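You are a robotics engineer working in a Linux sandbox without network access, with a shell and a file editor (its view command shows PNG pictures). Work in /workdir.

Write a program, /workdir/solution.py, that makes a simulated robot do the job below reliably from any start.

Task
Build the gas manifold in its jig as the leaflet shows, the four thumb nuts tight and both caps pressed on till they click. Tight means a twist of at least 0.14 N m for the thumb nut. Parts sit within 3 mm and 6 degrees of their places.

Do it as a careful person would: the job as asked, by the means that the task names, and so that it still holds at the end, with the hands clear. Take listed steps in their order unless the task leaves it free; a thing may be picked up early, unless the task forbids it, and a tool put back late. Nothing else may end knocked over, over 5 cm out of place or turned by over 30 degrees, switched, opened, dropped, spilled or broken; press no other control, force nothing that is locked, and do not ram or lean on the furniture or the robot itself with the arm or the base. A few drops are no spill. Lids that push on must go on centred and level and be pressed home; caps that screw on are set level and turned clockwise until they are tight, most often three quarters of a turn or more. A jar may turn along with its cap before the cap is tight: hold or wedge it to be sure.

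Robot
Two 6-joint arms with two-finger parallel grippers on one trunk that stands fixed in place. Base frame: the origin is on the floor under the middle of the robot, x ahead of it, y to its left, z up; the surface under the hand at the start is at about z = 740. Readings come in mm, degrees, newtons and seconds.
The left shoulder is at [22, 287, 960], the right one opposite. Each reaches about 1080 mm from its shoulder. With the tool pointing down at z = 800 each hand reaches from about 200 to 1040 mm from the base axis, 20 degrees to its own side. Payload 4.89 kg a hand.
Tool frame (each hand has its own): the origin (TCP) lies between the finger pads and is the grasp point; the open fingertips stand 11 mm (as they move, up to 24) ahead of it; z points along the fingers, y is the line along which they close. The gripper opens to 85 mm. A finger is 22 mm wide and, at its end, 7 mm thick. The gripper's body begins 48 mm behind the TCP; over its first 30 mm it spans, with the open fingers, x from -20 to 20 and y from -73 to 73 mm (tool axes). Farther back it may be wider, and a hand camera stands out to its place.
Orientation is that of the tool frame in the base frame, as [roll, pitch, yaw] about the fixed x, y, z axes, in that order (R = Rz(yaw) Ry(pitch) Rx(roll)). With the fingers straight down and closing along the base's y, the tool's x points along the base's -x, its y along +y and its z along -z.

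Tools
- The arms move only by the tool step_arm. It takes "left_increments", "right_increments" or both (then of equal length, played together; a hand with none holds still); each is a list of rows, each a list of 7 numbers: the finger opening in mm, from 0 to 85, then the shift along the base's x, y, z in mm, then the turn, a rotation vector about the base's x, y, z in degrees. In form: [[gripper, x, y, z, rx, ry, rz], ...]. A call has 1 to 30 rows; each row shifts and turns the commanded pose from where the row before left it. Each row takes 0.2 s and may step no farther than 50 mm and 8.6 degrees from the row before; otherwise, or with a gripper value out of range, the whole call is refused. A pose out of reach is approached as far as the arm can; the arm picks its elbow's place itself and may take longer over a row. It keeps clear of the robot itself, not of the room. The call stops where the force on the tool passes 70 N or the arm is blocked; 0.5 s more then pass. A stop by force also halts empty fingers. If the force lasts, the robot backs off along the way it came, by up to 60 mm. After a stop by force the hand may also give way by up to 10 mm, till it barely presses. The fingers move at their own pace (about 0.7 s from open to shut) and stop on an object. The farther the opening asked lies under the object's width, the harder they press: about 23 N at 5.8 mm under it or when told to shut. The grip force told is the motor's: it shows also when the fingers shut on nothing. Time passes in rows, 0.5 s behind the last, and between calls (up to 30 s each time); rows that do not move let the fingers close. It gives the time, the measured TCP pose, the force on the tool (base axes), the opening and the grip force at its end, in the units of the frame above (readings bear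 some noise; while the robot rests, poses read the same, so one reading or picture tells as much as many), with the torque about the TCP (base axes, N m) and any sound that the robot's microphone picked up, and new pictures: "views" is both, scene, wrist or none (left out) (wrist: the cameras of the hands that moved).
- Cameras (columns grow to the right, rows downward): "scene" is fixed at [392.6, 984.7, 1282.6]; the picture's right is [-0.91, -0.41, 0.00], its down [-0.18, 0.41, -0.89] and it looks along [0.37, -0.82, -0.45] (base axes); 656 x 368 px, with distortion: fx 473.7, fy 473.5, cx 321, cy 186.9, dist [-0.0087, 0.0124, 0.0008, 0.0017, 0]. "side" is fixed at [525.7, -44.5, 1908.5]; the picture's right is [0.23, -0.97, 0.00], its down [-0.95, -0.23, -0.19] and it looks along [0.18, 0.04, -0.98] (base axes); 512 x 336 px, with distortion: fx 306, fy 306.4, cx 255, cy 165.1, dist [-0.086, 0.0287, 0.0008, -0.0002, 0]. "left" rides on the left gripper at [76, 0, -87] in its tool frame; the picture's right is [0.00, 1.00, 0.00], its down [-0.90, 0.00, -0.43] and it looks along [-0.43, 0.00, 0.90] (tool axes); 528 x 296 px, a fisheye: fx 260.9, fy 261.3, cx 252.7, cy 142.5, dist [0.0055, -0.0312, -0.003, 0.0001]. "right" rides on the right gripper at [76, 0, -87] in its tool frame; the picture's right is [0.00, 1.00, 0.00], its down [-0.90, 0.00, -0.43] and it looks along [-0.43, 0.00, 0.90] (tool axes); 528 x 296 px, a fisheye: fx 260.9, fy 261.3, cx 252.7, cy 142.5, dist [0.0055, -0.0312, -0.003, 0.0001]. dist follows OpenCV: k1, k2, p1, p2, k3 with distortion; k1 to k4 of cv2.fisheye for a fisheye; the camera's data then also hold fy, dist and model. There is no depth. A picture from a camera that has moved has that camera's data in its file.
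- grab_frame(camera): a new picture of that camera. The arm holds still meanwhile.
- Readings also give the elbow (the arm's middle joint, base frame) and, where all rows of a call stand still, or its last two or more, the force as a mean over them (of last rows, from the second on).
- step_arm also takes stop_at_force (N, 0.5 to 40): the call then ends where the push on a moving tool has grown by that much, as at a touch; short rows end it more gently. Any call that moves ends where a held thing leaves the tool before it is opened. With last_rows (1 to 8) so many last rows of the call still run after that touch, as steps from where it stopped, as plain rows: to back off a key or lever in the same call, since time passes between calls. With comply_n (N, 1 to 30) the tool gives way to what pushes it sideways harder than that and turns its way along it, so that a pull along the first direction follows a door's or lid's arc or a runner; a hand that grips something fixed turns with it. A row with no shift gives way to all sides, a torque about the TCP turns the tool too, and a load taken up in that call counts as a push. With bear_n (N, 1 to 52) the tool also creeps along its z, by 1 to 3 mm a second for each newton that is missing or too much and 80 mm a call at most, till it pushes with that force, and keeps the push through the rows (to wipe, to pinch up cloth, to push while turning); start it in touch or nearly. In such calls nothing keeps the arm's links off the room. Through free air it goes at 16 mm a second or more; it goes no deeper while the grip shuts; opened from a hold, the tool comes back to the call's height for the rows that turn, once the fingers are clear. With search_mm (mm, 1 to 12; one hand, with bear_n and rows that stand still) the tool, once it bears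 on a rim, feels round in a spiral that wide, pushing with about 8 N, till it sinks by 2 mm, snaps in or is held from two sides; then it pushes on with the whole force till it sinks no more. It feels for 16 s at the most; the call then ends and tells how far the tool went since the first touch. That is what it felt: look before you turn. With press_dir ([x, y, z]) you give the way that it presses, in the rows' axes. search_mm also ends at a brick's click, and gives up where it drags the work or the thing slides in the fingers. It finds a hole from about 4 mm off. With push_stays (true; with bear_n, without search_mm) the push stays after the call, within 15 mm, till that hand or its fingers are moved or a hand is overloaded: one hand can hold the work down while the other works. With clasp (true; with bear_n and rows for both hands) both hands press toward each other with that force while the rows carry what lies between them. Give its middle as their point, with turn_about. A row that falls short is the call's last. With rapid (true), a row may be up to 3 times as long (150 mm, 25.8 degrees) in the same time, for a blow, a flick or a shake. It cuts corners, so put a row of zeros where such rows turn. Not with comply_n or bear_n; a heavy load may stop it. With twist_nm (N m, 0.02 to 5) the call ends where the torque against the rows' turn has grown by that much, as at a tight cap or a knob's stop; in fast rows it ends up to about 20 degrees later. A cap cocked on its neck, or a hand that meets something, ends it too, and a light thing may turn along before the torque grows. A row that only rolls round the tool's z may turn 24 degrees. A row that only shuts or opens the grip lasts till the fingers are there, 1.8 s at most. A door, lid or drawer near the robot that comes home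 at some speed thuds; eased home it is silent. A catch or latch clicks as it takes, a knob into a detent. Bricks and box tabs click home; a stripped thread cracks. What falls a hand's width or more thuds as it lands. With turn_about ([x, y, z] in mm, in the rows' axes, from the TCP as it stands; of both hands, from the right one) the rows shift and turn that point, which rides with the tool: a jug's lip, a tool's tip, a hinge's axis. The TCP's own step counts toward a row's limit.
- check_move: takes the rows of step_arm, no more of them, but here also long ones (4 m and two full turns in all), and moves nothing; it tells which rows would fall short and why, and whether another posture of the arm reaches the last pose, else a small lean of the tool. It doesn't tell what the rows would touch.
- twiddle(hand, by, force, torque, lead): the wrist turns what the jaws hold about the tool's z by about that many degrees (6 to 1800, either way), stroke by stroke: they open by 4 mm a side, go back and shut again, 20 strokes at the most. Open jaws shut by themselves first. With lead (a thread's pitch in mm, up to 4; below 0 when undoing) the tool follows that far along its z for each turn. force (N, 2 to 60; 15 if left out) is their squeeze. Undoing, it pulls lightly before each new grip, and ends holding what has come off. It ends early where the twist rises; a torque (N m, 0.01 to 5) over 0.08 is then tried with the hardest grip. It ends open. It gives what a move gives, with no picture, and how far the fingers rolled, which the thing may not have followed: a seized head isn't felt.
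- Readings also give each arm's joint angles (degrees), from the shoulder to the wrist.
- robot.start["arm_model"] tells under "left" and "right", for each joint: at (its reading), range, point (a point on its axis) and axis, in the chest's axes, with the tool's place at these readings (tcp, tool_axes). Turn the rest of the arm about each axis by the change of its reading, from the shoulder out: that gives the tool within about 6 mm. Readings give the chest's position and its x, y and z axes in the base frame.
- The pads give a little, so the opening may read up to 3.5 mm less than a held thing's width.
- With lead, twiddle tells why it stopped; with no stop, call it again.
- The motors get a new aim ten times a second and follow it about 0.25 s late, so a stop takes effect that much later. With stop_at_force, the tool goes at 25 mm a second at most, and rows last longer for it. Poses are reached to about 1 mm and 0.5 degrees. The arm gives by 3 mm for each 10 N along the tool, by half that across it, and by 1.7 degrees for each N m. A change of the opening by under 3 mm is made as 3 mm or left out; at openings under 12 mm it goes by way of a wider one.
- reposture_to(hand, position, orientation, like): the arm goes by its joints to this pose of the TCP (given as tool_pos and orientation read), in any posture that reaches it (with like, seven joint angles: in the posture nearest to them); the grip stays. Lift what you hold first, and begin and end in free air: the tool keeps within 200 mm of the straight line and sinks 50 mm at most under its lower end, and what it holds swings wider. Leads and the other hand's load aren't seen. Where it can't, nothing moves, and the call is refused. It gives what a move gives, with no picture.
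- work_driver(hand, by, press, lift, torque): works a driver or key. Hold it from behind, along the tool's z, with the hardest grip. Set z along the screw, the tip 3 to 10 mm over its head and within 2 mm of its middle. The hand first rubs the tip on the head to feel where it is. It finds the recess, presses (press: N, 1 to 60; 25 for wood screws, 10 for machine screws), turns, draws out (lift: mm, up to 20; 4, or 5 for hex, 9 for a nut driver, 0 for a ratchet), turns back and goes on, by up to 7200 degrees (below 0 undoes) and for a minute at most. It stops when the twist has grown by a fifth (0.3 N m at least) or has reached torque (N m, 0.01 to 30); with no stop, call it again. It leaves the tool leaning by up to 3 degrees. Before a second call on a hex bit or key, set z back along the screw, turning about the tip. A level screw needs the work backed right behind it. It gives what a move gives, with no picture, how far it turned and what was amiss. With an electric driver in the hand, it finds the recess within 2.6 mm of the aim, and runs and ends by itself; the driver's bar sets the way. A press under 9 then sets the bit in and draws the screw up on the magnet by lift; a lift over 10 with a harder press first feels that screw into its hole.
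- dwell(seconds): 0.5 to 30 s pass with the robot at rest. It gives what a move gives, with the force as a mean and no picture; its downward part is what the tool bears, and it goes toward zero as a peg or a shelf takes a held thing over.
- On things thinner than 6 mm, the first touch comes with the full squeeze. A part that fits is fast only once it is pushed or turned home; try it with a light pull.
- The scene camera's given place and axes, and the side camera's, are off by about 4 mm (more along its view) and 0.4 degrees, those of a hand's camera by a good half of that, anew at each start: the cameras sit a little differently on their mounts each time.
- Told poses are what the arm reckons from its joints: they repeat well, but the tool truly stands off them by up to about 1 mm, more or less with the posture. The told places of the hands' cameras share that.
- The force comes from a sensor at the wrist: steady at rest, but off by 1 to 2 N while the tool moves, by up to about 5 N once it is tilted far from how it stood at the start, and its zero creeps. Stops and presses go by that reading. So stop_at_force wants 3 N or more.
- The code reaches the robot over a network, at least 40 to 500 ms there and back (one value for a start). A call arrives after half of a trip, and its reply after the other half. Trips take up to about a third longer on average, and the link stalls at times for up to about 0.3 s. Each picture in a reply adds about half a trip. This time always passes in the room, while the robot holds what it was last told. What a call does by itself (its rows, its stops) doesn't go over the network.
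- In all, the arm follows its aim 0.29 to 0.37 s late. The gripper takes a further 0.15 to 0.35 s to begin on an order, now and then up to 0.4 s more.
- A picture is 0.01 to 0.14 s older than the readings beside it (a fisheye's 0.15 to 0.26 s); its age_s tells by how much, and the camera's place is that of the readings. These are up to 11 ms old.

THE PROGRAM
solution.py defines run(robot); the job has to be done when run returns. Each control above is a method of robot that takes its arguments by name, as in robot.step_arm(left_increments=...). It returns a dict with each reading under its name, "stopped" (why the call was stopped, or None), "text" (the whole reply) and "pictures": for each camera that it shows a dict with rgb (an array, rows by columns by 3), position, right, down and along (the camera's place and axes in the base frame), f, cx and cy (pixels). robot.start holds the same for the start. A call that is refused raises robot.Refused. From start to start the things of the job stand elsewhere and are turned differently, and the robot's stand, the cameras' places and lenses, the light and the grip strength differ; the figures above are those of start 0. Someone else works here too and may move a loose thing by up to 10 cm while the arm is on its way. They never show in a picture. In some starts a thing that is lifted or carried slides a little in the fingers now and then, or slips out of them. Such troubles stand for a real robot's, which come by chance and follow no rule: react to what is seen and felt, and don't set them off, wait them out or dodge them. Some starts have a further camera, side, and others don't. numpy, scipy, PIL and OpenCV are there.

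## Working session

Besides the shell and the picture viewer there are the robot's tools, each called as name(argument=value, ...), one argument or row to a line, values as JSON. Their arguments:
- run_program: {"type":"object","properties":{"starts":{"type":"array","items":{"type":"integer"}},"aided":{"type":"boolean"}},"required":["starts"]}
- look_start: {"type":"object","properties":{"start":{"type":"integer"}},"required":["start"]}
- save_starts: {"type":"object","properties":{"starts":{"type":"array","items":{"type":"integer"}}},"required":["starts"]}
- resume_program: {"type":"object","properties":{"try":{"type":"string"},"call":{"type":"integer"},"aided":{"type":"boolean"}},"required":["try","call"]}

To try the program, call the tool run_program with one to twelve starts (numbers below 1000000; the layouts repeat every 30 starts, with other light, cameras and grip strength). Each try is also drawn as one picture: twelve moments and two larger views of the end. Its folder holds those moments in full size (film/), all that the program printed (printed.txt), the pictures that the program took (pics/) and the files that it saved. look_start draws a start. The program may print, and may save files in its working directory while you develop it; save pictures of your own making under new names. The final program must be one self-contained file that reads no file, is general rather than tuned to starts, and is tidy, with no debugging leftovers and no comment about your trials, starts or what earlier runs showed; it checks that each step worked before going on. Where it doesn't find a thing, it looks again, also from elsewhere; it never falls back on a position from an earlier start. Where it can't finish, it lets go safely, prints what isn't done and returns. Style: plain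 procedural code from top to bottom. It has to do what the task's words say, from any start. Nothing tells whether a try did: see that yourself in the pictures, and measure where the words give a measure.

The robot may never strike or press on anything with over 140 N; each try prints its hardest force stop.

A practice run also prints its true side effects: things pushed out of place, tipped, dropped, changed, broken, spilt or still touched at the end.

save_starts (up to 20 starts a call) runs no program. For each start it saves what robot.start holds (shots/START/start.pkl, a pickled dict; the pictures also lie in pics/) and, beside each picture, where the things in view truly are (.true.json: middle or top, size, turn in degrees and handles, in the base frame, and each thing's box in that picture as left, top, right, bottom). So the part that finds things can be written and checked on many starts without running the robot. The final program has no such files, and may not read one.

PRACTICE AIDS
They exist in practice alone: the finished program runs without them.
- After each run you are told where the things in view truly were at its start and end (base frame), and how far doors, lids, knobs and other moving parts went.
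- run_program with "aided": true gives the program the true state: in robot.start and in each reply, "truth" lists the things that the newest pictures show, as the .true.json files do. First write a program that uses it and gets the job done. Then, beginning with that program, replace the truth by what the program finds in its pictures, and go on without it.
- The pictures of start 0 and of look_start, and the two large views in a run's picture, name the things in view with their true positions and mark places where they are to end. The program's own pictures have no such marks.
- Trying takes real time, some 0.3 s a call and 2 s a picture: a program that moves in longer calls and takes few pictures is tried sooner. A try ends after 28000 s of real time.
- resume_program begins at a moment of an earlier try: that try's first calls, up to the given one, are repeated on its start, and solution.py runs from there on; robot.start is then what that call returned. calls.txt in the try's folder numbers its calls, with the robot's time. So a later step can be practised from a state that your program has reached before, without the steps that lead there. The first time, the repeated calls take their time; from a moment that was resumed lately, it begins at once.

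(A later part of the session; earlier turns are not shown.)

```bash
cd /workdir; cat src/c_vision.py
```

```text
# ---------------------------------------------------------------- pictures

def project(view, points):
    q = (np.asarray(points, float) - view["pose"][:3, 3]) @ view["pose"][:3, :3]
    radius = np.hypot(q[..., 0], q[..., 1]) + 1e-9
    theta = np.arctan2(radius, q[..., 2])
    bent = theta * np.polyval(view["bend"], np.minimum(theta, 1.4) ** 2)
    return q[..., :2] * (bent / radius)[..., None] * view["focal"] + view["centre"]


def at_height(view, pixels, z):
    """The points at height z that these pixels show."""
    m = (np.asarray(pixels, float) - view["centre"]) / view["focal"]
    theta = bent = np.hypot(m[..., 0], m[..., 1]) + 1e-9
    for _ in range(5):
        theta = bent / np.polyval(view["bend"], np.minimum(theta, 1.4) ** 2)
    rays = np.concatenate([m * (np.sin(theta) / bent)[..., None], np.cos(theta)[..., None]], -1)
    rays = rays @ view["pose"][:3, :3].T
    eye = view["pose"][:3, 3]
    return eye + rays * ((z - eye[2]) / np.minimum(rays[..., 2], -0.05))[..., None]


def pixel_size(view, point):
    return distance(point, view["pose"][:3, 3]) / view["focal"][0]


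def sample(image, pixels):
    pixels = pixels.astype(np.float32).reshape(len(pixels), -1, 2)
    return cv2.remap(image.astype(np.float32, copy=False), pixels[..., 0], pixels[..., 1], cv2.INTER_LINEAR)


def grown(mask, pixels):
    return cv2.dilate(mask.astype(np.uint8), np.ones((2 * pixels + 1,) * 2, np.uint8)) > 0


def draw(body, pixels, size):
    """The silhouette of a body whose skin lies at these pixels."""
    mask = np.zeros(size, np.uint8)
    for piece in np.split(np.round(pixels * 8).astype(np.int32), body["skin_cuts"]):
        cv2.fillConvexPoly(mask, cv2.convexHull(piece), 1, cv2.LINE_8, 3)
    return mask > 0


def silhouette(view, body, where):
    return draw(body, project(view, apply(where, body["skin"])), view["lens"].shape)


def crop(image, corner, size):
    """A window of the image, with zeros where it reaches past the edge."""
    shift = np.float32([[1, 0, -corner[0]], [0, 1, -corner[1]]])
    return cv2.warpAffine(image, shift, (int(size[0]), int(size[1])), flags=cv2.INTER_NEAREST)


def aim_view(view):
    """Sets the camera's pose from the told one and the arm's calibration, and leaves out the fingers."""
    arm = view["arm"]
    view["pose"] = shifted(view["told"] @ arm["mount"], arm["offset"] - arm["bias"])
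    view["tool"] = shifted(view["told_tool"], arm["offset"])
    hand = silhouette(view, gripper(round(view["opening"]))["in_view"], view["tool"])
    view["usable"] = view["free"] = view["lens"] & ~grown(hand, 4)


def make_view(arm, picture):
    """A picture with its lightness, warmth and redness measured against the table top."""
    left, _, right = np.linalg.svd(np.array([picture[axis] for axis in ("right", "down", "along")]).T)
    rgb = cv2.GaussianBlur(picture["rgb"].astype(np.float32), (0, 0), 0.6)
    pixels = np.stack(np.meshgrid(np.arange(rgb.shape[1]), np.arange(rgb.shape[0])), -1)
    view = {"arm": arm, "told": pose(picture["position"], left @ right), "opening": arm["opening"],
            "told_tool": shifted(arm["tool"], -arm["offset"]), "bend": np.r_[picture["dist"][::-1], 1],
            "focal": np.array([picture["f"], picture["fy"]]), "centre": np.array([picture["cx"], picture["cy"]])}
    view["lens"] = np.pad(np.linalg.norm(pixels[2:-2, 2:-2] - view["centre"], axis=2) < 0.99 * picture["f"], 2)
    aim_view(view)
    r, g, b = cv2.split(np.log(rgb + 12))
    colours = np.dstack([(r + g + b) / 3, (r + g) / 2 - b, r - g])
    ground = at_height(view, pixels[::2, ::2], TABLE)
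    near = view["usable"][::2, ::2] & (np.abs(ground[..., 0] - 830) < 230) & (np.abs(ground[..., 1]) < 620)
    seen = colours[::2, ::2][near & (colours[::2, ::2, 0] > 4.3)]
    if arm["table"] is None:
        arm["table"] = np.percentile(seen, (50, 30, 50), axis=0).diagonal()
    for _ in range(4):
        alike = seen[np.abs(seen[:, 1] - arm["table"][1]) < 0.04]
        if len(alike) > 1500:
            arm["table"] = np.median(alike, 0)
    view["colours"] = (colours - arm["table"]).astype(np.float32)
    view["blue"] = view["colours"][..., 1] < -0.3
    view["bare"] = (np.abs(view["colours"]) < (0.5, 0.04, 0.04)).all(2)
    view["glare"] = rgb[..., 0] > 243
    return view


def painted(strength, least):
    """1 where a colour has over half the strength of the patch that it belongs to, else 0."""
    return ramp(strength / np.maximum(cv2.dilate(strength, np.ones((5, 5), np.uint8)), least), 0.35, 0.65)


def mark_parts(view):
    """Adds maps of where the picture shows parts, by their paint, and leaves out all but the table."""
    light, warm, red = cv2.split(view["colours"])
    pixels = np.stack(np.meshgrid(np.arange(light.shape[1]), np.arange(light.shape[0])), -1)
    view["usable"] &= heights_at(world["top"], at_height(view, pixels, TABLE))
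    view["usable"] &= ~grown(silhouette(view, LEAFLET, world["leaflet"]), 5)
    around = cv2.medianBlur((255 * ramp(np.where(view["usable"], light, 1), 0, 1)).astype(np.uint8), 61) / 255
    over, glare = warm.copy(), np.maximum(view["glare"], ramp(light - around, 0.08, 0.16))
    for body, where in ((JIG, world["jig"]), (TRAY, world["tray"])):
        plate = grown(silhouette(view, body, where), 2)
        white = warm[plate & view["usable"] & (np.abs(warm - 0.08) < 0.12)]
        over -= cv2.blur(plate.astype(np.float32), (3, 3)) * (np.median(white) if len(white) > 200 else 0.12)
        glare = glare * ~grown(plate, 2)
    dark = painted(np.minimum(-light, 1.6), 1.6) * (warm > -0.12)
    view["red"] = painted(1 - np.exp(-red), 0.35) * (warm < 1.6 * red)
    for outline in cv2.findContours((view["red"] > 0.9).astype(np.uint8), cv2.RETR_EXTERNAL, cv2.CHAIN_APPROX_SIMPLE)[0]:
        cv2.fillConvexPoly(view["red"], cv2.convexHull(outline), 1)
    view["green"] = painted(1 - np.exp(red), 0.35) * ramp(warm, -0.25, -0.1)
    view["yellow"] = painted(1 - np.exp(-warm), 0.6) * grown(warm > 0.6 - 0.8 * np.minimum(light + 0.3, 0), 3)
    view["brass"] = view["black"] = np.max([painted(np.minimum(over, 0.5), 0.13), dark, glare], 0).astype(np.float32)
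    view["seeds"] = {"brass": (over > 0.12) & (np.abs(red) < 0.25) & (light > -0.9), "black": dark > 0.5}
    mask_things([view], [])


def mask_things(views, things, paint=None):
    """Leaves out of the views what these things cover, as far as it could be taken for this paint."""
    for view in views:
        covered = np.zeros_like(view["usable"])
        for thing in things:
            its = PARTS[thing["kind"]]
            if paint in ("brass", "black", None, its["paint"]):
                covered |= silhouette(view, its["body"], thing["pose"])
        view["free"] = view["usable"] & ~grown(covered, 3)
        view["known"] = (view["free"] & ~view["blue"]).astype(np.float32)


def find_edges(view, body, where, reach, paint):
    """Looks across the body's edges in the picture: of a part only the outline, of a fixture all."""
    eye = view["pose"][:3, 3]
    points, outward = visible_edges(body, apply(inverse(where), eye), paint is not None)
    points, outward = apply(where, points), outward @ where[:3, :3].T
    pixels = project(view, points)
    keep = sample(view["free"], pixels)[:, 0] > 0.99 if len(points) else np.zeros(0, bool)
    if paint:
        back = inverse(world["jig"])
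        keep[keep] = ~hidden(JIG_BLOCKS, apply(back, points[keep]), apply(back, eye))
    if keep.sum() < 4:
        return None
    points, outward, pixels = points[keep], outward[keep], pixels[keep]
    jacobian = np.stack([project(view, points + 0.1 * axis) - pixels for axis in np.eye(3)], 2) * 10
    along = unit(np.einsum("nij,nj->ni", jacobian, np.cross(outward, unit(eye - points))))
    across = np.c_[-along[:, 1], along[:, 0]]
    across *= np.sign(np.einsum("ni,nij,nj->n", across, jacobian, outward))[:, None]
    reach = max(1.5, reach / pixel_size(view, points.mean(0)))
    steps = np.arange(-np.ceil(reach) - 1, np.ceil(reach) + 1.1, 0.5)
    lines = pixels[:, None] + steps[:, None] * across[:, None]
    profile = sum(sample(view["colours"], lines + k * along[:, None]) for k in (-1, 0, 1)) / 3
    slope = np.linalg.norm((profile[:, 2:] - profile[:, :-2]) * (1, 2.5, 1.5), axis=2)
    middle, steps, lines = slope[:, 1:-1], steps[2:-2], lines[:, 2:-2]
    score = np.minimum(middle, 0.2 + 0.1 * middle) * ((middle >= slope[:, 2:]) & (middle > slope[:, :-2]))
    trust = ramp(middle, 0.03, 0.12)
    if paint:
        inner, outer = lines - 1.2 * across[:, None], lines + 3 * across[:, None]
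        trust *= ramp(sample(view[paint], inner) - sample(view[paint], outer), 0.2, 0.7)
        trust *= sample(view["free"], outer)
    score *= trust * np.exp(-0.8 * (steps / reach) ** 2)
    row, best = np.arange(len(points)), score.argmax(1)
    a, b, c = (slope[row, best + k] for k in range(3))
    offsets = steps[best] + np.clip(0.25 * (a - c) / np.minimum(a - 2 * b + c, -1e-6), -0.3, 0.3)
    return points, np.einsum("ni,nij->nj", across, jacobian), offsets, trust[row, best] * (score[row, best] > 0), reach


def fit(body, where, views, spread, reaches, paint=None, axes=np.eye(3), calibrate=False):
    """Moves the body's pose till its edges lie on the pictures'. spread: how far it may be off, per axis.

    The arm's own error lets each view slide a little against the last one.
    With calibrate, the camera's place on the hand is fitted too.
    """
    arm, wrists = views[-1]["arm"], [apply(view["tool"], -WRIST * UP) for view in views]
    slack = [min(0.03 + 0.003 * distance(wrist, wrists[-1]), 0.7) if view["arm"] is arm else 1.2
             for view, wrist in zip(views, wrists)]
    spread = np.r_[spread, np.repeat((3, 0.4) if calibrate else (0, 0), 3), np.repeat(slack, 3)] + 1e-4
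    total = np.zeros(len(spread))
    for reach in reaches:
        centre, rows = apply(where, body["middle"]), []
        for i, view in enumerate(views):
            found = find_edges(view, body, where, reach, paint)
            if found:
                points, gain, offsets, trust, pixels = found
                eye, camera = view["pose"][:3, 3], view["pose"][:3, :3]
                slide = np.zeros((len(points), 3 * len(views)))
                slide[:, 3 * i:3 * i + 3] = gain
                rows.append(np.c_[gain @ axes, np.radians(np.cross(points - centre, gain) @ axes), -gain @ camera,
                                  np.radians(np.cross(gain, points - eye) @ camera), slide,
                                  offsets, trust, np.full(len(points), pixels)])
        if not rows:
            break
        rows = np.vstack(rows)
        matrix, (offsets, trust, pixels) = rows[:, :-3], rows[:, -3:].T
        step = np.zeros(len(spread))
        for scale in (1, 0.6, 0.4, 0.3, 0.3):
            weighted = matrix.T * trust / (1 + ((offsets - matrix @ step) / (scale * pixels)) ** 2)
            step = np.linalg.solve(weighted @ matrix + np.diag(spread ** -2), weighted @ offsets - total / spread ** 2)
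        total[:12] += step[:12]
        where = shifted(turned_about(where, axes @ step[3:6], centre), axes @ step[:3])
        if calibrate:
            arm["mount"] = arm["mount"] @ pose(step[6:9], turn(step[9:12]))
            for view in views:
                aim_view(view)
    return where


def cover(kind, where, view, play):
    """Lays a part's silhouette on the picture's marks, up to play mm off its place.

    Gives the shared, the joint and the visible area as shares of the silhouette, and the level shift.
    """
    body, centre = PARTS[kind]["body"], apply(where, PARTS[kind]["body"]["middle"])
    pixels, scale = project(view, apply(where, body["skin"])), pixel_size(view, centre)
    ring, play = int(7 / scale) + 2, int(round(play / scale))
    corner = np.floor(pixels.min(0)).astype(int) - ring
    size = np.minimum(np.ceil(pixels.max(0)).astype(int) + ring - corner, 900)
    inside = draw(body, pixels - corner, size[::-1]).astype(np.float32)
    known, marks = (crop(view[name], corner - play, size + 2 * play) for name in ("known", PARTS[kind]["paint"]))
    marks *= known
    gain = cv2.matchTemplate(2 * marks - known, inside, cv2.TM_CCORR)
    gain -= 0.01 * np.hypot(*(np.indices(gain.shape) - play))
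    row, column = np.unravel_index(gain.argmax(), gain.shape)
    known, marks = (image[row:row + size[1], column:column + size[0]] for image in (known, marks))
    areas = np.array([(marks * inside).sum(), (known * inside + marks * (grown(inside, ring) - inside)).sum(),
                      (known * inside).sum()]) / (inside.sum() + 1)
    return areas, at_height(view, project(view, centre) + (column - play, row - play), centre[2]) - centre


def overlap(kind, where, views):
    """How well a part in this pose and the pictures cover each other, from 0 to 1, and how much of it shows."""
    both, either, shown = sum(cover(kind, where, view, 1 + 1.2 * pixel_size(view, where[:3, 3]))[0] for view in views)
    return both / (either + 0.05), shown


# ---------------------------------------------------------------- the table seen from above

MAP_CORNER, MAP_SIZE = np.array([400, -850]), (950, 1700)


def heights_at(heights, points):
    cells = np.clip(np.round(points[..., :2] - MAP_CORNER), 0, np.subtract(MAP_SIZE, 1)).astype(int)
    return heights[cells[..., 0], cells[..., 1]]


def add_heights(heights, body, where):
    """Raises a map of 1 mm cells to the body's top, widened by a little."""
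    for planes, skin in zip(body["planes"], np.split(apply(where, body["skin"]), body["skin_cuts"])):
        low = np.clip(np.floor(skin.min(0)[:2] - MAP_CORNER) - 1, 0, MAP_SIZE).astype(int)
        high = np.clip(np.ceil(skin.max(0)[:2] - MAP_CORNER) + 2, 0, MAP_SIZE).astype(int)
        window = np.s_[low[0]:high[0], low[1]:high[1]]
        normals = planes[:, :3] @ where[:3, :3].T
        offsets = planes[:, 3] + normals @ where[:3, 3] + 0.7 * np.hypot(normals[:, 0], normals[:, 1])
        rise = np.where(np.abs(normals[:, 2]) < 1e-4, 1e-4, normals[:, 2])
        z = (offsets - (np.moveaxis(np.mgrid[window], 0, -1) + MAP_CORNER) @ normals[:, :2].T) / rise
        top, bottom = z[..., rise > 0].min(2), z[..., rise < 0].max(2)
        heights[window] = np.maximum(heights[window], np.where(top >= bottom, np.minimum(top, skin[:, 2].max()), 0))


def fixtures():
    return [(body, world[name]) for name, body in (("jig", JIG), ("leaflet", LEAFLET), ("tray", TRAY)) if name in world]


def obstacles(without=None):
    """Height maps of all that is in the way: as it is, widened by a little, and widened by more."""
    close = world["fixed"].copy()
    for thing in world["things"]:
        if thing is not without:
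            add_heights(close, PARTS[thing["kind"]]["body"], thing["pose"])
    return [cv2.dilate(close, np.ones((size, size), np.uint8)) for size in (1, 5, 15)]


def plan_view(views, marks, z):
    """The mean of the views' marks on a 3 mm grid at height z."""
    cells = np.moveaxis(np.mgrid[:MAP_SIZE[0]:3, :MAP_SIZE[1]:3], 0, -1) + MAP_CORNER
    points = np.dstack([cells, np.full(cells.shape[:2], z)])
    hits = looks = 0
    for view, marked in zip(views, marks):
        pixels = project(view, points)
        steep = angle(points - view["pose"][:3, 3], -UP) < 62
        hits = hits + steep * sample(marked * view["free"], pixels)
        looks = looks + steep * sample(view["free"], pixels)
    return (hits / np.maximum(looks, 1)).astype(np.float32)


def match_plan(plan, body, yaws):
    """Where the body's footprint lies in a plan view, and how well it matches."""
    best = -1, None
    for yaw in yaws:
        footprint = draw(body, apply(yawed(yaw), body["skin"])[:, 1::-1] / 3 + 120, (240, 240))
        rows, columns = np.nonzero(grown(footprint, 6))
        window = np.s_[rows.min():rows.max() + 1, columns.min():columns.max() + 1]
        ring = grown(footprint, 6) & ~footprint
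        template = (footprint / footprint.sum() - ring / ring.sum())[window].astype(np.float32)
        scores = cv2.matchTemplate(plan, template, cv2.TM_CCORR)
        cell = np.unravel_index(scores.argmax(), scores.shape) - np.array([rows.min(), columns.min()]) + 120
        if scores.max() > best[0]:
            best = scores.max(), yawed(yaw, (*(MAP_CORNER + 3 * cell), TABLE))
    return best


def find_fixture(name, body, footprint, views, plan):
    score, where = match_plan(plan, footprint, range(-40, 41, 2))
    if score > 0.3:
        world[name] = fit(body, where, views, (8, 8, 0, 0, 0, 4), (8, 6, 4, 3))
    return score > 0.3


def find_jig(views):
    return find_fixture("jig", JIG, JIG_BLOCKS, views, plan_view(views, [v["blue"] for v in views], TABLE + 19))


def calibrate(views):
    """Fits each camera's place on its hand, and shifts each arm's readings so that both agree on the jig.

    The bias is the part of the camera's told place against the tool's that doesn't turn with the hand.
    """
    start = world["jig"]
    for arm in world["arms"]:
        own = [view for view in views if view["arm"] is arm]
        turning = np.vstack([np.c_[view["told_tool"][:3, :3], np.eye(3)] for view in own])
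        apart = np.concatenate([(view["told"] - view["told_tool"])[:3, 3] for view in own])
        arm["bias"] = np.linalg.lstsq(turning, apart, rcond=None)[0][3:]
        for view in own:
            aim_view(view)
        seen = fit(JIG_BLOCKS, start, own, (4, 4, 3, 0.1, 0.1, 1), (10, 7, 5, 3, 2), "blue", calibrate=True)
        seen = fit(JIG, seen, own, (4, 4, 3, 0.1, 0.1, 1), (1.5, 1.2, 0.8, 0.8), calibrate=True)
        if arm is world["arms"][0]:
            world["jig"] = pose((*seen[:2, 3], TABLE), turn(turn_vector(seen[:3, :3]) * UP))
        arm["offset"] = world["jig"][:3, 3] - seen[:3, 3]
        arm["tool"] = shifted(arm["tool"], arm["offset"])
        for view in own:
            aim_view(view)


def map_table(views):
    """Finds the table top, and on it the leaflet's stand and the tray."""
    bare = plan_view(views, [view["bare"] for view in views], TABLE)
    top = np.zeros(MAP_SIZE, np.uint8)
    cv2.fillConvexPoly(top, cv2.convexHull(cv2.findNonZero((~grown(bare < 0.6, 5)).astype(np.uint8))) * 3, 1)
    world["top"] = grown(top, 6)
    bright = plan_view(views, [ramp(view["colours"][..., 0], -0.05, 0.15) for view in views], TABLE + TRAY_TOP)
    for name, body, plan in (("leaflet", LEAFLET, bare < 0.15), ("tray", TRAY, bright), (None, None, None)):
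        world["fixed"] = np.full(MAP_SIZE, TABLE, np.float32)
        for known, where in fixtures():
            add_heights(world["fixed"], known, where)
        vacant = (world["top"] & ~grown(world["fixed"] > TABLE, 6))[::3, ::3]
        if name and not find_fixture(name, body, body, views, (plan * vacant).astype(np.float32)):
            return False
    return True


# ---------------------------------------------------------------- finding parts

def lowest(kind, rotation):
    return (PARTS[kind]["body"]["skin"] @ rotation[2]).min()


def nearest_rest(kind, where):
    """The way of lying that this pose is closest to, and by what rotation vector it gets there."""
    its = PARTS[kind]
    options = [(way, where[:3, :3] @ own[:3, :3] @ way["down"]) for way in its["rests"] for own in its["turns"]]
    way, down = min(options, key=lambda option: option[1][2])
    return way, swing(down, -UP)


def tidied(kind, where):
    """The same pose, with a round part turned about its axis till its y is level, and a seal face up."""
    if PARTS[kind]["symmetry"] > 90:
        return where
    if kind == "seal" and where[2, 2] < 0:
        where = where @ pose(4 * UP, turn(180 * X))
    z = where[:3, 2]
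    y = unit(np.cross(UP, z)) if abs(z[2]) < 0.9999 else unit(np.cross(z, X))
    return pose(where[:3, 3], np.c_[np.cross(y, z), y, z])


def supports(kind, point, radius=16):
    """Heights of the surfaces that a part near this point may lie on."""
    around = heights_at(world["fixed"], point[:2] + radius * np.mgrid[-1:1:31j, -1:1:31j].reshape(2, -1).T)
    levels, counts = np.unique(np.round(around - TABLE), return_counts=True)
    levels = set(levels[counts > 0.05 * len(around)]) or {0}
    if kind == "seal" and TRAY_TOP in levels:
        levels.add(PEG_SHOULDER)
    if abs(apply(inverse(world["jig"]), point)[0]) < 60 and PLATE_TOP in levels:
        levels.add(VALVE_TOP)
    return TABLE + np.array(sorted(levels))


def refine(kind, where, views, reaches=(4, 2.5, 1.5)):
    """Fits a part's pose: lying on a level surface, or leaning if the pictures clearly say so."""
    body, paint = PARTS[kind]["body"], PARTS[kind]["paint"]
    free = tidied(kind, fit(body, tidied(kind, where), views, (6, 6, 3, 8, 8, 20), reaches + (1,), paint))
    middle = apply(free, body["middle"])
    propped = len(supports(kind, middle, body["radius"])) > 1 or any(
        np.linalg.norm(apply(thing["pose"], PARTS[thing["kind"]]["body"]["points"]) - middle, axis=1).min()
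        < body["radius"] + 3 for thing in world["things"])
    options = [(free, 0.03 + 0.02 * pixel_size(views[-1], middle) if propped else 0.2)]
    way, righting = nearest_rest(kind, free)
    level = turned_about(free, righting, middle)
    bottom = level[2, 3] + lowest(kind, level[:3, :3])
    for z in sorted(supports(kind, middle), key=lambda z: abs(z - bottom))[:2]:
        on_ray = at_height(views[-1], project(views[-1], middle), middle[2] + z - bottom)
        lying = fit(body, shifted(level, on_ray - middle), views, (4, 4, 0.3, 0, 0, 10), (3, 1.5, 1), paint)
        options.append((tidied(kind, lying), 0.2 * (z not in supports(kind, apply(lying, body["middle"]), 4))))
    rare = 0.015 * way["rank"] * max(1, 2 * pixel_size(views[-1], middle))
    return max(((overlap(kind, option, views)[0] - doubt - rare, option) for option, doubt in options),
               key=lambda result: result[0])


def best_views(views, point, count=3):
    """The nearest views by one arm that show this point, the newest last."""
    def cost(view):
        around = project(view, point + 12 * np.r_[np.eye(3), -np.eye(3)])
        return pixel_size(view, point) / (sample(view["usable"], around).mean() ** 2 + 1e-6)
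    costs = [cost(view) for view in views]
    arm = views[np.argmin(costs)]["arm"]
    order = [i for i in np.argsort(costs) if views[i]["arm"] is arm and costs[i] <= 2.5 * min(costs)]
    return [views[i] for i in sorted(order[:count])]


def guesses_at(kind, point, view, views, tumbled):
    """The likeliest poses of a part about this point, for each way that it may lie."""
    its, guesses = PARTS[kind], []
    downs = [way["down"] for way in its["rests"]]
    if tumbled:
        downs = [d for d in unit(np.mgrid[-1:2, -1:2, -1:2].reshape(3, -1).T)
                 if d.any() and (its["symmetry"] > 90 or d[1] == 0 <= d[0])]
    for down in downs:
        options = []
        for yaw in range(0, its["symmetry"] if abs(down[2]) > 0.99 else 360, 15):
            rotation = turn(yaw * UP) @ turn(swing(down, -UP))
            middle = rotation @ its["body"]["middle"]
            for z in supports(kind, point) - lowest(kind, rotation):
                where = pose(at_height(view, project(view, point), z + middle[2]) - middle, rotation)
                (both, either, _), shift = cover(kind, where, view, 0.5 * its["body"]["radius"])
                options.append((both / (either + 0.05), shifted(where, shift)))
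        options.sort(key=lambda option: -option[0])
        guesses += [(overlap(kind, where, views)[0], kind, where) for _, where in options[:4]]
    return guesses


def best_fit(guesses, views, reaches):
    score, where, kind = max(((*refine(kind, where, views, reaches), kind) for _, kind, where in guesses),
                             key=lambda result: result[0])
    shown = max(overlap(kind, where, [view])[1] for view in views)
    return {"score": score, "shown": shown, "kind": kind, "pose": where, "seat": None,
            "found_with": world["last_view"]}


def identify(kinds, point, view, views):
    """The part and pose that best explain the marks that this view shows round the point."""
    views, guesses = best_views(views, point), []
    for tumbled in (False, True):
        guesses += [guess for kind in kinds for guess in guesses_at(kind, point, view, views, tumbled)]
        guesses.sort(key=lambda guess: -guess[0])
        thing = best_fit([guess for guess in guesses[:6] if guess[0] >= guesses[0][0] - 0.15], views, (5, 3, 1.5))
        if not 0.4 < thing["score"] < 0.65:
            break
    return thing


def fit_pipe(poses, near, views, reaches):
    """The best fit in the near views from these poses, each first slid about. The inlet tells which way it lies."""
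    def inlet_shown(where):
        marks = np.concatenate([view["black"][silhouette(view, PIPE_INLET, where) & view["free"]] for view in views])
        return (marks.sum() + 15) / (len(marks) + 50)

    things = []
    for where in poses:
        for way in (np.cross(where[:3, 1], UP) / 2, where[:3, 1]):
            where = max((shifted(where, shift * way) for shift in range(-36, 37, 6)),
                        key=lambda option: overlap("pipe", option, near)[0])
        things.append(best_fit([(0, "pipe", where)], near, reaches))
    return max(things, key=lambda thing: thing["score"] + 0.3 * inlet_shown(thing["pose"]))


def identify_pipe(views):
    """The pipe is the one long dark line, on the table or on the jig."""
    tube, marks, lines = shape([rod(1, (0, 0), -188, 188, 8)], spacing=50.0), [v["seeds"]["black"] for v in views], []
    for height in (TUBE, 34, 50):
        score, line = match_plan(plan_view(views, marks, TABLE + height), tube, range(0, 180, 2))
        lines.append((score, shifted(line, height * UP)))
    line = max(lines, key=lambda option: option[0])[1]
    poses = [line @ yawed(yaw) @ pose(rotation=turn(swing(way["down"], -UP))) @ pose((0, 12, -TUBE))
             for way in PARTS["pipe"]["rests"] for yaw in (0, 180)]
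    return fit_pipe(poses, best_views(views, line[:3, 3], 5), views, (12, 6, 3, 2))


def blobs(view, paint):
    """Middles of the patches of this paint that no known thing explains, each with how far off it is."""
    marks = (view[paint] > 0.5) & view["free"]
    seeds = view["seeds"].get(paint, marks) & marks
    count, labels, stats, middles = cv2.connectedComponentsWithStats(marks.astype(np.uint8))
    strong = np.bincount(labels[seeds], minlength=count)
    cut = np.bincount(labels[grown(~view["free"], 1)], minlength=count) > 0
    for i in np.flatnonzero(strong > 5):
        point = at_height(view, middles[i], TABLE + 12)
        scale = pixel_size(view, point)
        if strong[i] * scale ** 2 > (70 if paint == "brass" else 40) and scale < 2.1:
            yield scale * (1 + cut[i]), point


def surplus(kind):
    """How many more parts of this kind are known than the job needs."""
    return sum(thing["kind"] == kind for thing in world["things"]) - sum(seat["kind"] == kind for seat in world["seats"])


def find_things(views):
    """Adds the parts that these views show and that are not known yet."""
    things = world["things"]
    if surplus("pipe") < 0 and len(views) > 3:
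        mask_things(views, things)
        things += [thing for thing in [identify_pipe(views)] if thing["score"] > 0.5]
    for paint in ("red", "green", "yellow", "brass"):
        kinds = [kind for kind, its in PARTS.items() if its["paint"] == paint]
        mask_things(views, things, paint)
        tried = []
        for _, point, view in sorted([(*blob, view) for view in views for blob in blobs(view, paint)],
                                     key=lambda patch: patch[0]):
            if sum(distance(point, other) < 15 for other in tried) > 1 or \
                    not any(distance(point, other) < 4 for _, other in blobs(view, paint)):
                continue
            tried.append(point)
            thing = identify(kinds, point, view, views)
            if thing["score"] > (0.55 if surplus(thing["kind"]) < 0 else 0.72) and thing["shown"] > 0.45:
                things.append(thing)
                mask_things(views, things, paint)
```

```bash
cd /workdir; cat src/d_arms.py src/e_plan.py
```

```text
# ---------------------------------------------------------------- moving the arms

ARM_ROOT, ARM_LENGTH, ARM_SIDE, WRIST_LINK, WRIST = np.array([60, 420, 0]), 817.2, 134.0, 100.0, 242.0
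DOWN = np.diag([-1.0, 1.0, -1.0])
WRIST_BALL = 60 * unit(np.array([(0, 0, -1), (1, 0, -1), (-1, 0, -1), (0, 1, -1), (0, -1, -1), (1, 0, 0)], float))
WIDE_OPEN, GAP = 70, 9


def posture(arm, tools):
    """For tool poses: the reach to spare, the last joint's angle, the wrist's joints and the arm's heading."""
    mirror = np.array([1, arm["side"], 1])
    root = world["chest"] + ARM_ROOT * mirror
    x, z = tools[..., :3, 0] * mirror, tools[..., :3, 2] * mirror
    wrist = (tools[..., :3, 3] - root) * mirror - WRIST * z
    heading = np.arctan2(wrist[..., 1], wrist[..., 0]) + np.arcsin(ARM_SIDE / np.hypot(wrist[..., 0], wrist[..., 1]))
    ahead = np.stack([np.cos(heading), np.sin(heading), 0 * heading], -1)
    aside = np.cross(UP, ahead)
    link = unit(np.cross(z, aside))
    joint = wrist - WRIST_LINK * link
    spare = ARM_LENGTH - np.hypot((joint * ahead).sum(-1), joint[..., 2])
    roll = np.degrees(np.arctan2((np.cross(link, x) * z).sum(-1), -(link * x).sum(-1)))
    return spare, arm["side"] * roll, np.stack([wrist, joint, joint + 127 * aside], -2) * mirror + root, ahead * mirror


def attitude(tool):
    """A tool pose as x, y, z, tilt about x, tilt about y and yaw: a form that can be interpolated."""
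    tilt = swing(-UP, tool[:3, 2])
    level = turn(-tilt) @ tool[:3, :3]
    return np.r_[tool[:3, 3], tilt[:2], np.degrees(np.arctan2(-level[0, 1], level[1, 1]))]


def tools_at(attitudes):
    tilts = Rotation.from_rotvec(attitudes[:, 3:] * (1, 1, 0), degrees=True)
    yaws = Rotation.from_rotvec(attitudes[:, 3:] * UP, degrees=True)
    tools = np.tile(np.eye(4), (len(attitudes), 1, 1))
    tools[:, :3, :3], tools[:, :3, 3] = (tilts * yaws).as_matrix() @ DOWN, attitudes[:, :3]
    return tools


def hand_at(position, yaw=0, pitch=0):
    return pose(position, turn(yaw * UP) @ turn(-pitch * Y) @ DOWN)


def intrusion(heights, tools, points):
    """How deep points of the tool frame lie under a height map at the most, for each tool pose."""
    placed = points @ np.swapaxes(tools[:, :3, :3], 1, 2) + tools[:, None, :3, 3]
    return (heights_at(heights, placed) - placed[..., 2]).max(1)


def wrist_intrusion(heights, arm, tools):
    placed = posture(arm, tools)[2][:, :, None] + WRIST_BALL
    return (heights_at(heights, placed) - placed[..., 2]).max((1, 2))


def read(reply):
    """Takes over a reply's readings, in the frame that both arms agree on."""
    world["clicked"] |= any(sound in str(reply.get("heard")) for sound in ("snap", "click"))
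    for arm in world["arms"]:
        name = arm["name"]
        rotation = Rotation.from_euler("xyz", reply[name + "_orientation"], degrees=True).as_matrix()
        arm["tool"] = pose(np.array(reply[name + "_tool_pos"]) + arm["offset"], rotation)
        arm["opening"] = float(np.clip(reply[name + "_opening"], 0, 85))
        if arm["load"]:
            arm["load"]["pose"] = arm["tool"] @ arm["hold"]
    return reply


def step(arm, shifts, **options):
    """Plays rows of shifts and turns, and notices when the hand has lost its load."""
    rows = [[float(arm["grip"]), *map(float, shift)] for shift in shifts]
    reply = read(world["robot"].step_arm(**{arm["name"] + "_increments": rows}, **options))
    if arm["load"] and (arm["opening"] < arm["width"] / 2 or "held t" in (reply["stopped"] or "")):
        thing, arm["load"] = arm["load"], None
        forget(thing)
        raise RuntimeError(f"the {thing['kind']} slipped out of the fingers")
    return reply


def set_grip(arm, opening):
    arm["grip"] = opening
    step(arm, np.zeros((1, 6)))


def follow(arm, route, stride=45.0):
    """Goes through these attitudes, starting and ending gently."""
    legs = np.diff(route, axis=0)
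    efforts = np.maximum(np.linalg.norm(legs[:, :3], axis=1) / stride,
                         (np.linalg.norm(legs[:, 3:5], axis=1) + np.abs(legs[:, 5])) / 8)
    marks = np.r_[0, np.cumsum(efforts + 1e-6)]
    stages = np.linspace(0, marks[-1], int(marks[-1] // 27) + 2)
    for start, end in zip(stages, stages[1:]):
        count = int(np.ceil(end - start + 0.9)) + (end - start > 1)
        speeds = np.minimum(np.minimum(np.arange(count) + 1, count - np.arange(count)), 3)
        at = start + (end - start) * np.r_[0, np.cumsum(speeds), speeds.sum()] / speeds.sum()
        tools = tools_at(np.stack([np.interp(at, marks, column) for column in route.T], 1))
        turns = turn_vector(tools[1:, :3, :3] @ np.swapaxes(tools[:-1, :3, :3], 1, 2))
        stopped = step(arm, np.c_[np.diff(tools[:, :3, 3], axis=0), turns])["stopped"]
        if stopped:
            raise RuntimeError(f"the {arm['name']} arm {stopped}")


def ends(arm, goal):
    """The attitudes of the tool and of the goal, with the yaw between them that the last joint can make."""
    start, end = attitude(arm["tool"]), attitude(goal)
    rolled = posture(arm, goal)[1] - posture(arm, arm["tool"])[1]
    end[5] += 360 * round((rolled - (end[5] - start[5])) / 360)
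    return np.array([start, end])


def move(arm, goal, stride=20.0):
    follow(arm, ends(arm, goal), stride)


def settle(arm, goal):
    """Corrects the pose till the readings agree with the goal."""
    for _ in range(4):
        if distance(arm["tool"][:2, 3], goal[:2, 3]) < 0.3 and abs(arm["tool"][2, 3] - goal[2, 3]) < 1.5 and \
                np.linalg.norm(turn_vector(goal[:3, :3] @ arm["tool"][:3, :3].T)) < 0.5:
            return
        move(arm, goal)


def within_reach(arm, route):
    spare, _, _, ahead = posture(arm, tools_at(route))
    return route - np.c_[ahead, 0 * ahead] * np.maximum(4 - spare, 0)[:, None] * 1.1


def lift(arm, shift):
    move(arm, tools_at(within_reach(arm, attitude(shifted(arm["tool"], shift))[None]))[0])


def travel(arm, goal, margin=8.0):
    """Takes the hand over all that is in the way to the goal, or to where it is clear above the goal."""
    wide = obstacles(arm["load"])[2]
    openings = {round(arm["opening"])} if arm["load"] else {round(arm["opening"]), round(arm["grip"])}
    points = [gripper(opening)[piece] for opening in openings for piece in ("tips", "bulk")]
    points = np.vstack(points + ([apply(arm["hold"], PARTS[arm["load"]["kind"]]["body"]["points"])]
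                                 if arm["load"] else []))
    start, end = within_reach(arm, ends(arm, goal))
    span, turning = distance(start[:2], end[:2]), distance(start[3:], end[3:])
    share = np.linspace(0, 1, int(span / 10 + turning / 3) + 2)[:, None]
    above = margin + ((18 if arm["load"] else 45) - margin) * ramp(span + turning, 40, 120)
    routes = []
    for shift, twist in ((share, share), (ramp(share, 0, 0.5), ramp(share, 0.5, 1)),
                         (ramp(share, 0.5, 1), ramp(share, 0, 0.5))):
        route = within_reach(arm, start + (end - start) * np.c_[shift, shift, shift, twist, twist, twist])
        tools = tools_at(route)
        floor = route[:, 2] + np.maximum(intrusion(wide, tools, points), wrist_intrusion(wide, arm, tools))
        heights = ndimage.maximum_filter1d(floor, 5, mode="nearest") + above
        heights = (heights - 0.6 * (span + turning) * np.abs(share - share.T)).max(1)
        route[:, 2] = np.maximum(route[:, 2], heights)
        routes.append((route[:, 2].max() + 25 * (shift is not share), within_reach(arm, route), floor[-1]))
    _, route, floor = min(routes, key=lambda option: option[0])
    stride = 32.0 if arm["load"] else 45.0
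    if route[0, 2] > start[2] + 2:
        grip, arm["grip"] = arm["grip"], arm["grip"] if arm["load"] else min(arm["grip"], arm["opening"])
        move(arm, tools_at(route[:1])[0], 20.0)
        arm["grip"] = grip
    end[2] = max(end[2], floor + margin)
    route[0] = ends(arm, goal)[0]
    follow(arm, route, stride)
    if route[-1, 2] > end[2] + 2:
        move(arm, tools_at(within_reach(arm, end[None]))[0], stride)


def feel(arm, shift, force=4.0, stride=1.5):
    """Shifts the tool slowly, and tells whether it met something on the way."""
    count = int(np.ceil(np.linalg.norm(shift) / stride))
    for done in range(0, count, 30):
        if step(arm, [np.r_[shift / count, 0, 0, 0]] * min(30, count - done), stop_at_force=force)["stopped"]:
            return True
    return False


def descend(arm, goal, above, beyond, force=4.0):
    """Lines up a little above the goal and feels down to it. Gives the height that is left."""
    way = unit(UP - goal[:3, 1] * goal[2, 1])

    def left():
        return (arm["tool"][2, 3] - goal[2, 3]) / way[2]

    move(arm, shifted(goal, max(left(), above) * way))
    if left() > above + 1 and feel(arm, (above - left()) * way, 8.0, 4.0):
        return left()
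    settle(arm, shifted(goal, above * way))
    feel(arm, -(left() + beyond) * way, force)
    return left()


def press(arm, force, **search):
    step(arm, np.zeros((4, 6)), bear_n=force, press_dir=[0, 0, -1], **search)


def park(arm):
    place = world["chest"] + (520, 520 * arm["side"], 40)
    if distance(arm["tool"][:3, 3], place) > 20:
        arm["grip"] = arm["grip"] if arm["load"] else 85
        travel(arm, hand_at(place))


def use(arm):
    """Gets the other arm out of this one's way."""
    for other in world["arms"]:
        if other is not arm:
            park(other)
    return arm


# ---------------------------------------------------------------- choosing grips

def hand_poses(arm, its, where, maps, drop=0.0):
    """The cost of each of a part's grips in each of its turns, for the part in this pose."""
    tools = where @ its["turns"][:, None] @ its["tools"]
    spare, roll, _, _ = posture(arm, tools)
    tilt, slope = angle(tools[..., :3, 2], -UP), np.degrees(np.arcsin(np.minimum(np.abs(tools[..., 2, 1]), 1)))
    costs = (tilt / 35) ** 2 + (slope / 10) ** 2 + 1.5 * ramp(-spare, -40, -10) + 0.4 * (roll / 120) ** 2
    costs[(spare < 5) | (np.abs(roll) > 166) | (tilt > 72) | (slope > 32)] = np.inf
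    close, near, wide = maps
    for width in set(its["widths"]):
        index = np.isfinite(costs) & (its["widths"] == width)
        if index.any():
            shut, opened = gripper(round(width)), gripper(round(width + GAP * (width > 0)))
            tips = np.vstack([shut["tips"], opened["tips"]])
            depth, brush = (intrusion(heights, tools[index], tips) for heights in (close, near))
            bulk = np.maximum(intrusion(near, tools[index], opened["bulk"]), wrist_intrusion(wide, arm, tools[index]))
            clear = (depth < drop - 0.5) & (bulk < drop - 3)
            costs[index] += np.where(clear, 0.15 * np.maximum(depth + 1, 0) + 1.5 * (brush > depth + 1) * (brush > 0)
                                     + ramp(bulk, -12, -3), np.inf)
    return costs


def seat_pose(seat, jig):
    return jig @ pose(seat["place"])


def rough_grips(thing):
    """Pinches from all round on a thing as it lies. It may turn in them, so they only serve to fetch it."""
    its, back, grips = PARTS[thing["kind"]], inverse(thing["pose"]), []
    centre = apply(thing["pose"], its["grips"][0]["centre"])
    points = apply(thing["pose"], its["body"]["points"]) - centre
    for yaw in range(0, 180, 15):
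        along, closing, _ = turn(yaw * UP).T
        across = points[np.abs(points @ along) < 14] @ closing
        middle, width = centre + (across.min() + across.max()) / 2 * closing, round(np.ptp(across))
        for tilt in np.arange(-48, 49, 12) if width < 62 else ():
            deepest = (-points[:, 2].min() - 1.5 - 11 * abs(np.sin(np.radians(tilt)))) / np.cos(np.radians(tilt))
            holds = [(min(deepest, depth), 0, width / 6 - depth / 4) for depth in (8, 2) if deepest > 0]
            grips += [dict(grip, tool=back @ grip["tool"], centre=apply(back, middle), give=width - 4)
                      for grip in pinches(middle, width, closing, (tilt,), holds)]
    return grip_table(grips, 360)


def transfer(arm, thing, its, picks, places, where):
    """The best way for this arm to take the thing and bring it to a pose, given its grips' costs at both ends."""
    totals = its["costs"] + picks.min(0) + places.min(0)
    index = totals.argmin()
    start = thing["pose"] @ its["turns"][picks[:, index].argmin()]
    return {"cost": totals[index], "arm": arm, "thing": thing, "grip": its["grips"][index], "start": start,
            "pick": start @ its["tools"][index], "turn": its["turns"][places[:, index].argmin()], "goal": where}


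def pick_costs(thing, its, maps):
    """For each arm that can take the thing, its grips' costs. Those near to how the hand stands come cheaper."""
    tools, picks = thing["pose"] @ its["turns"][:, None] @ its["tools"], []
    missed = [2.0 * (np.abs(tools - tool)[..., :3, :] < (0.2, 0.2, 0.2, 6)).all((-1, -2)) for tool in world["missed"]]
    for arm in world["arms"]:
        away = np.linalg.norm(tools[..., :2, 3] - arm["tool"][:2, 3], axis=-1) + \
            angle(tools[..., :3, 0], arm["tool"][:3, 0]) + angle(tools[..., :3, 2], arm["tool"][:3, 2])
        picks.append((arm, hand_poses(arm, its, thing["pose"], maps) + ramp(away, 0, 60) + sum(missed)))
    return [(arm, costs) for arm, costs in picks if np.isfinite(costs).any()]


def cheapest(plans):
    return min([plan for plan in plans if np.isfinite(plan["cost"])], key=lambda plan: plan["cost"], default=None)


def lying_at(kind, way, yaw, spot, lean=(0, 0, 0)):
    """The pose of a part that touches the table, with its middle over the spot."""
    rotation = turn(yaw * UP) @ turn(swing(way["down"], -UP)) @ turn(lean)
    middle = rotation @ PARTS[kind]["body"]["middle"]
    return pose((*(spot - middle[:2]), TABLE - lowest(kind, rotation)), rotation)


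def plan_relay(thing, seat, grips, picks, maps):
    """The best way to put a thing down on a free spot, from where it can go on to its seat more easily."""
    kind, its = thing["kind"], PARTS[thing["kind"]]
    now, righting = nearest_rest(kind, thing["pose"])
    rank = now["rank"] + (np.linalg.norm(righting) > 15)
    goal, here = seat_pose(seat, world["jig"]), thing["pose"][:2, 3]
    seating = [hand_poses(arm, its, goal, maps, its["drop"]).min(0) + its["costs"] for arm in world["arms"]]
    taken = grown(maps[2] > TABLE, 10) | grown(~world["top"], 45)
    spots = np.mgrid[650:1030:22, -400:600:40].reshape(2, -1).T
    middle = goal[:2, 3] if kind == "pipe" or rank else world["chest"][:2] + (690, 0)
    spots = spots[np.argsort(np.linalg.norm(spots - middle, axis=1) + 0.5 * np.linalg.norm(spots - here, axis=1))]
    plans, tried = [], []
    ways = [way for way in its["rests"] if way["rank"] < max(rank + (grips is not its), 1)]
    for spot in spots[~heights_at(taken, spots)]:
        poses = [(way, yaw, lying_at(kind, way, yaw, spot)) for way in ways
                 for yaw in range(0, 360 if way["down"][2] > -0.99 else grips["symmetry"], 30)]
        poses = [option for option in poses if not heights_at(taken, apply(option[2], its["body"]["skin"])).any()]
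        if not poses or any(distance(spot, other) < 60 for other in tried):
            continue
        tried.append(spot)
        for way, yaw, lying in poses:
            onward = min((hand_poses(arm, its, lying, maps).min(0) + costs).min()
                         for arm, costs in zip(world["arms"], seating))
            if rank:
                onward = min(onward, 12 + 10 * way["rank"])
            for lean in way["leans"] if np.isfinite(onward) else ():
                release = lying_at(kind, way, yaw, spot, lean)
                for arm, costs in picks:
                    plan = transfer(arm, thing, grips, costs, hand_poses(arm, grips, release, maps, 2.0), release)
                    plans.append(dict(plan, cost=plan["cost"] + onward + np.linalg.norm(lean) / 10, lying=lying))
        if len(tried) >= (2 if cheapest(plans) else 10):
            break
    return cheapest(plans)


def plan_for(seat):
    """The best next move towards filling the seat: straight there if possible, else by way of the table."""
    its, goal, options = PARTS[seat["kind"]], seat_pose(seat, world["jig"]), []
    for thing in loose(seat["kind"]):
        maps = obstacles(thing)
        picks = pick_costs(thing, its, maps)
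        direct = cheapest([transfer(arm, thing, its, costs, hand_poses(arm, its, goal, maps, its["drop"]), goal)
                           for arm, costs in picks])
        rank = not on_jig(thing), not just_seen(thing), direct["cost"] if direct else np.inf
        options.append((rank, thing, picks, maps, direct))
    options.sort(key=lambda option: option[0])
    easy = [option for option in options if option[0][2] < 9]
    for _, thing, picks, maps, direct in options:
        if direct and direct["cost"] < 9:
            return direct
        if picks and (on_jig(thing) or not easy):
            relay = plan_relay(thing, seat, its, picks, maps)
            plan = cheapest([plan for plan in (direct, relay and dict(relay, cost=relay["cost"] + 3)) if plan])
            if plan:
                return plan
    for _, thing, _, maps, _ in options:
        grips = rough_grips(thing)
        picks = pick_costs(thing, grips, maps)
        plan = picks and plan_relay(thing, seat, grips, picks, maps)
        if plan:
            return plan
    return None


def plan_tool(its, where, without=None, drop=0.0):
    """The arm and the tool pose for working on something that stays where it is."""
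    maps, plans = obstacles(without), []
    for arm in world["arms"]:
        tools = where @ its["turns"][:, None] @ its["tools"]
        away = np.linalg.norm(tools[..., :2, 3] - arm["tool"][:2, 3], axis=-1) + \
            angle(tools[..., :3, 0], arm["tool"][:3, 0])
        costs = hand_poses(arm, its, where, maps, drop) + its["costs"] + ramp(away, 0, 300)
        plans.append({"cost": costs.min(), "arm": arm, "tool": tools.reshape(-1, 4, 4)[costs.argmin()]})
    plan = cheapest(plans)
    if not plan:
        raise RuntimeError("no arm can get there")
    return use(plan["arm"]), plan["tool"]
```

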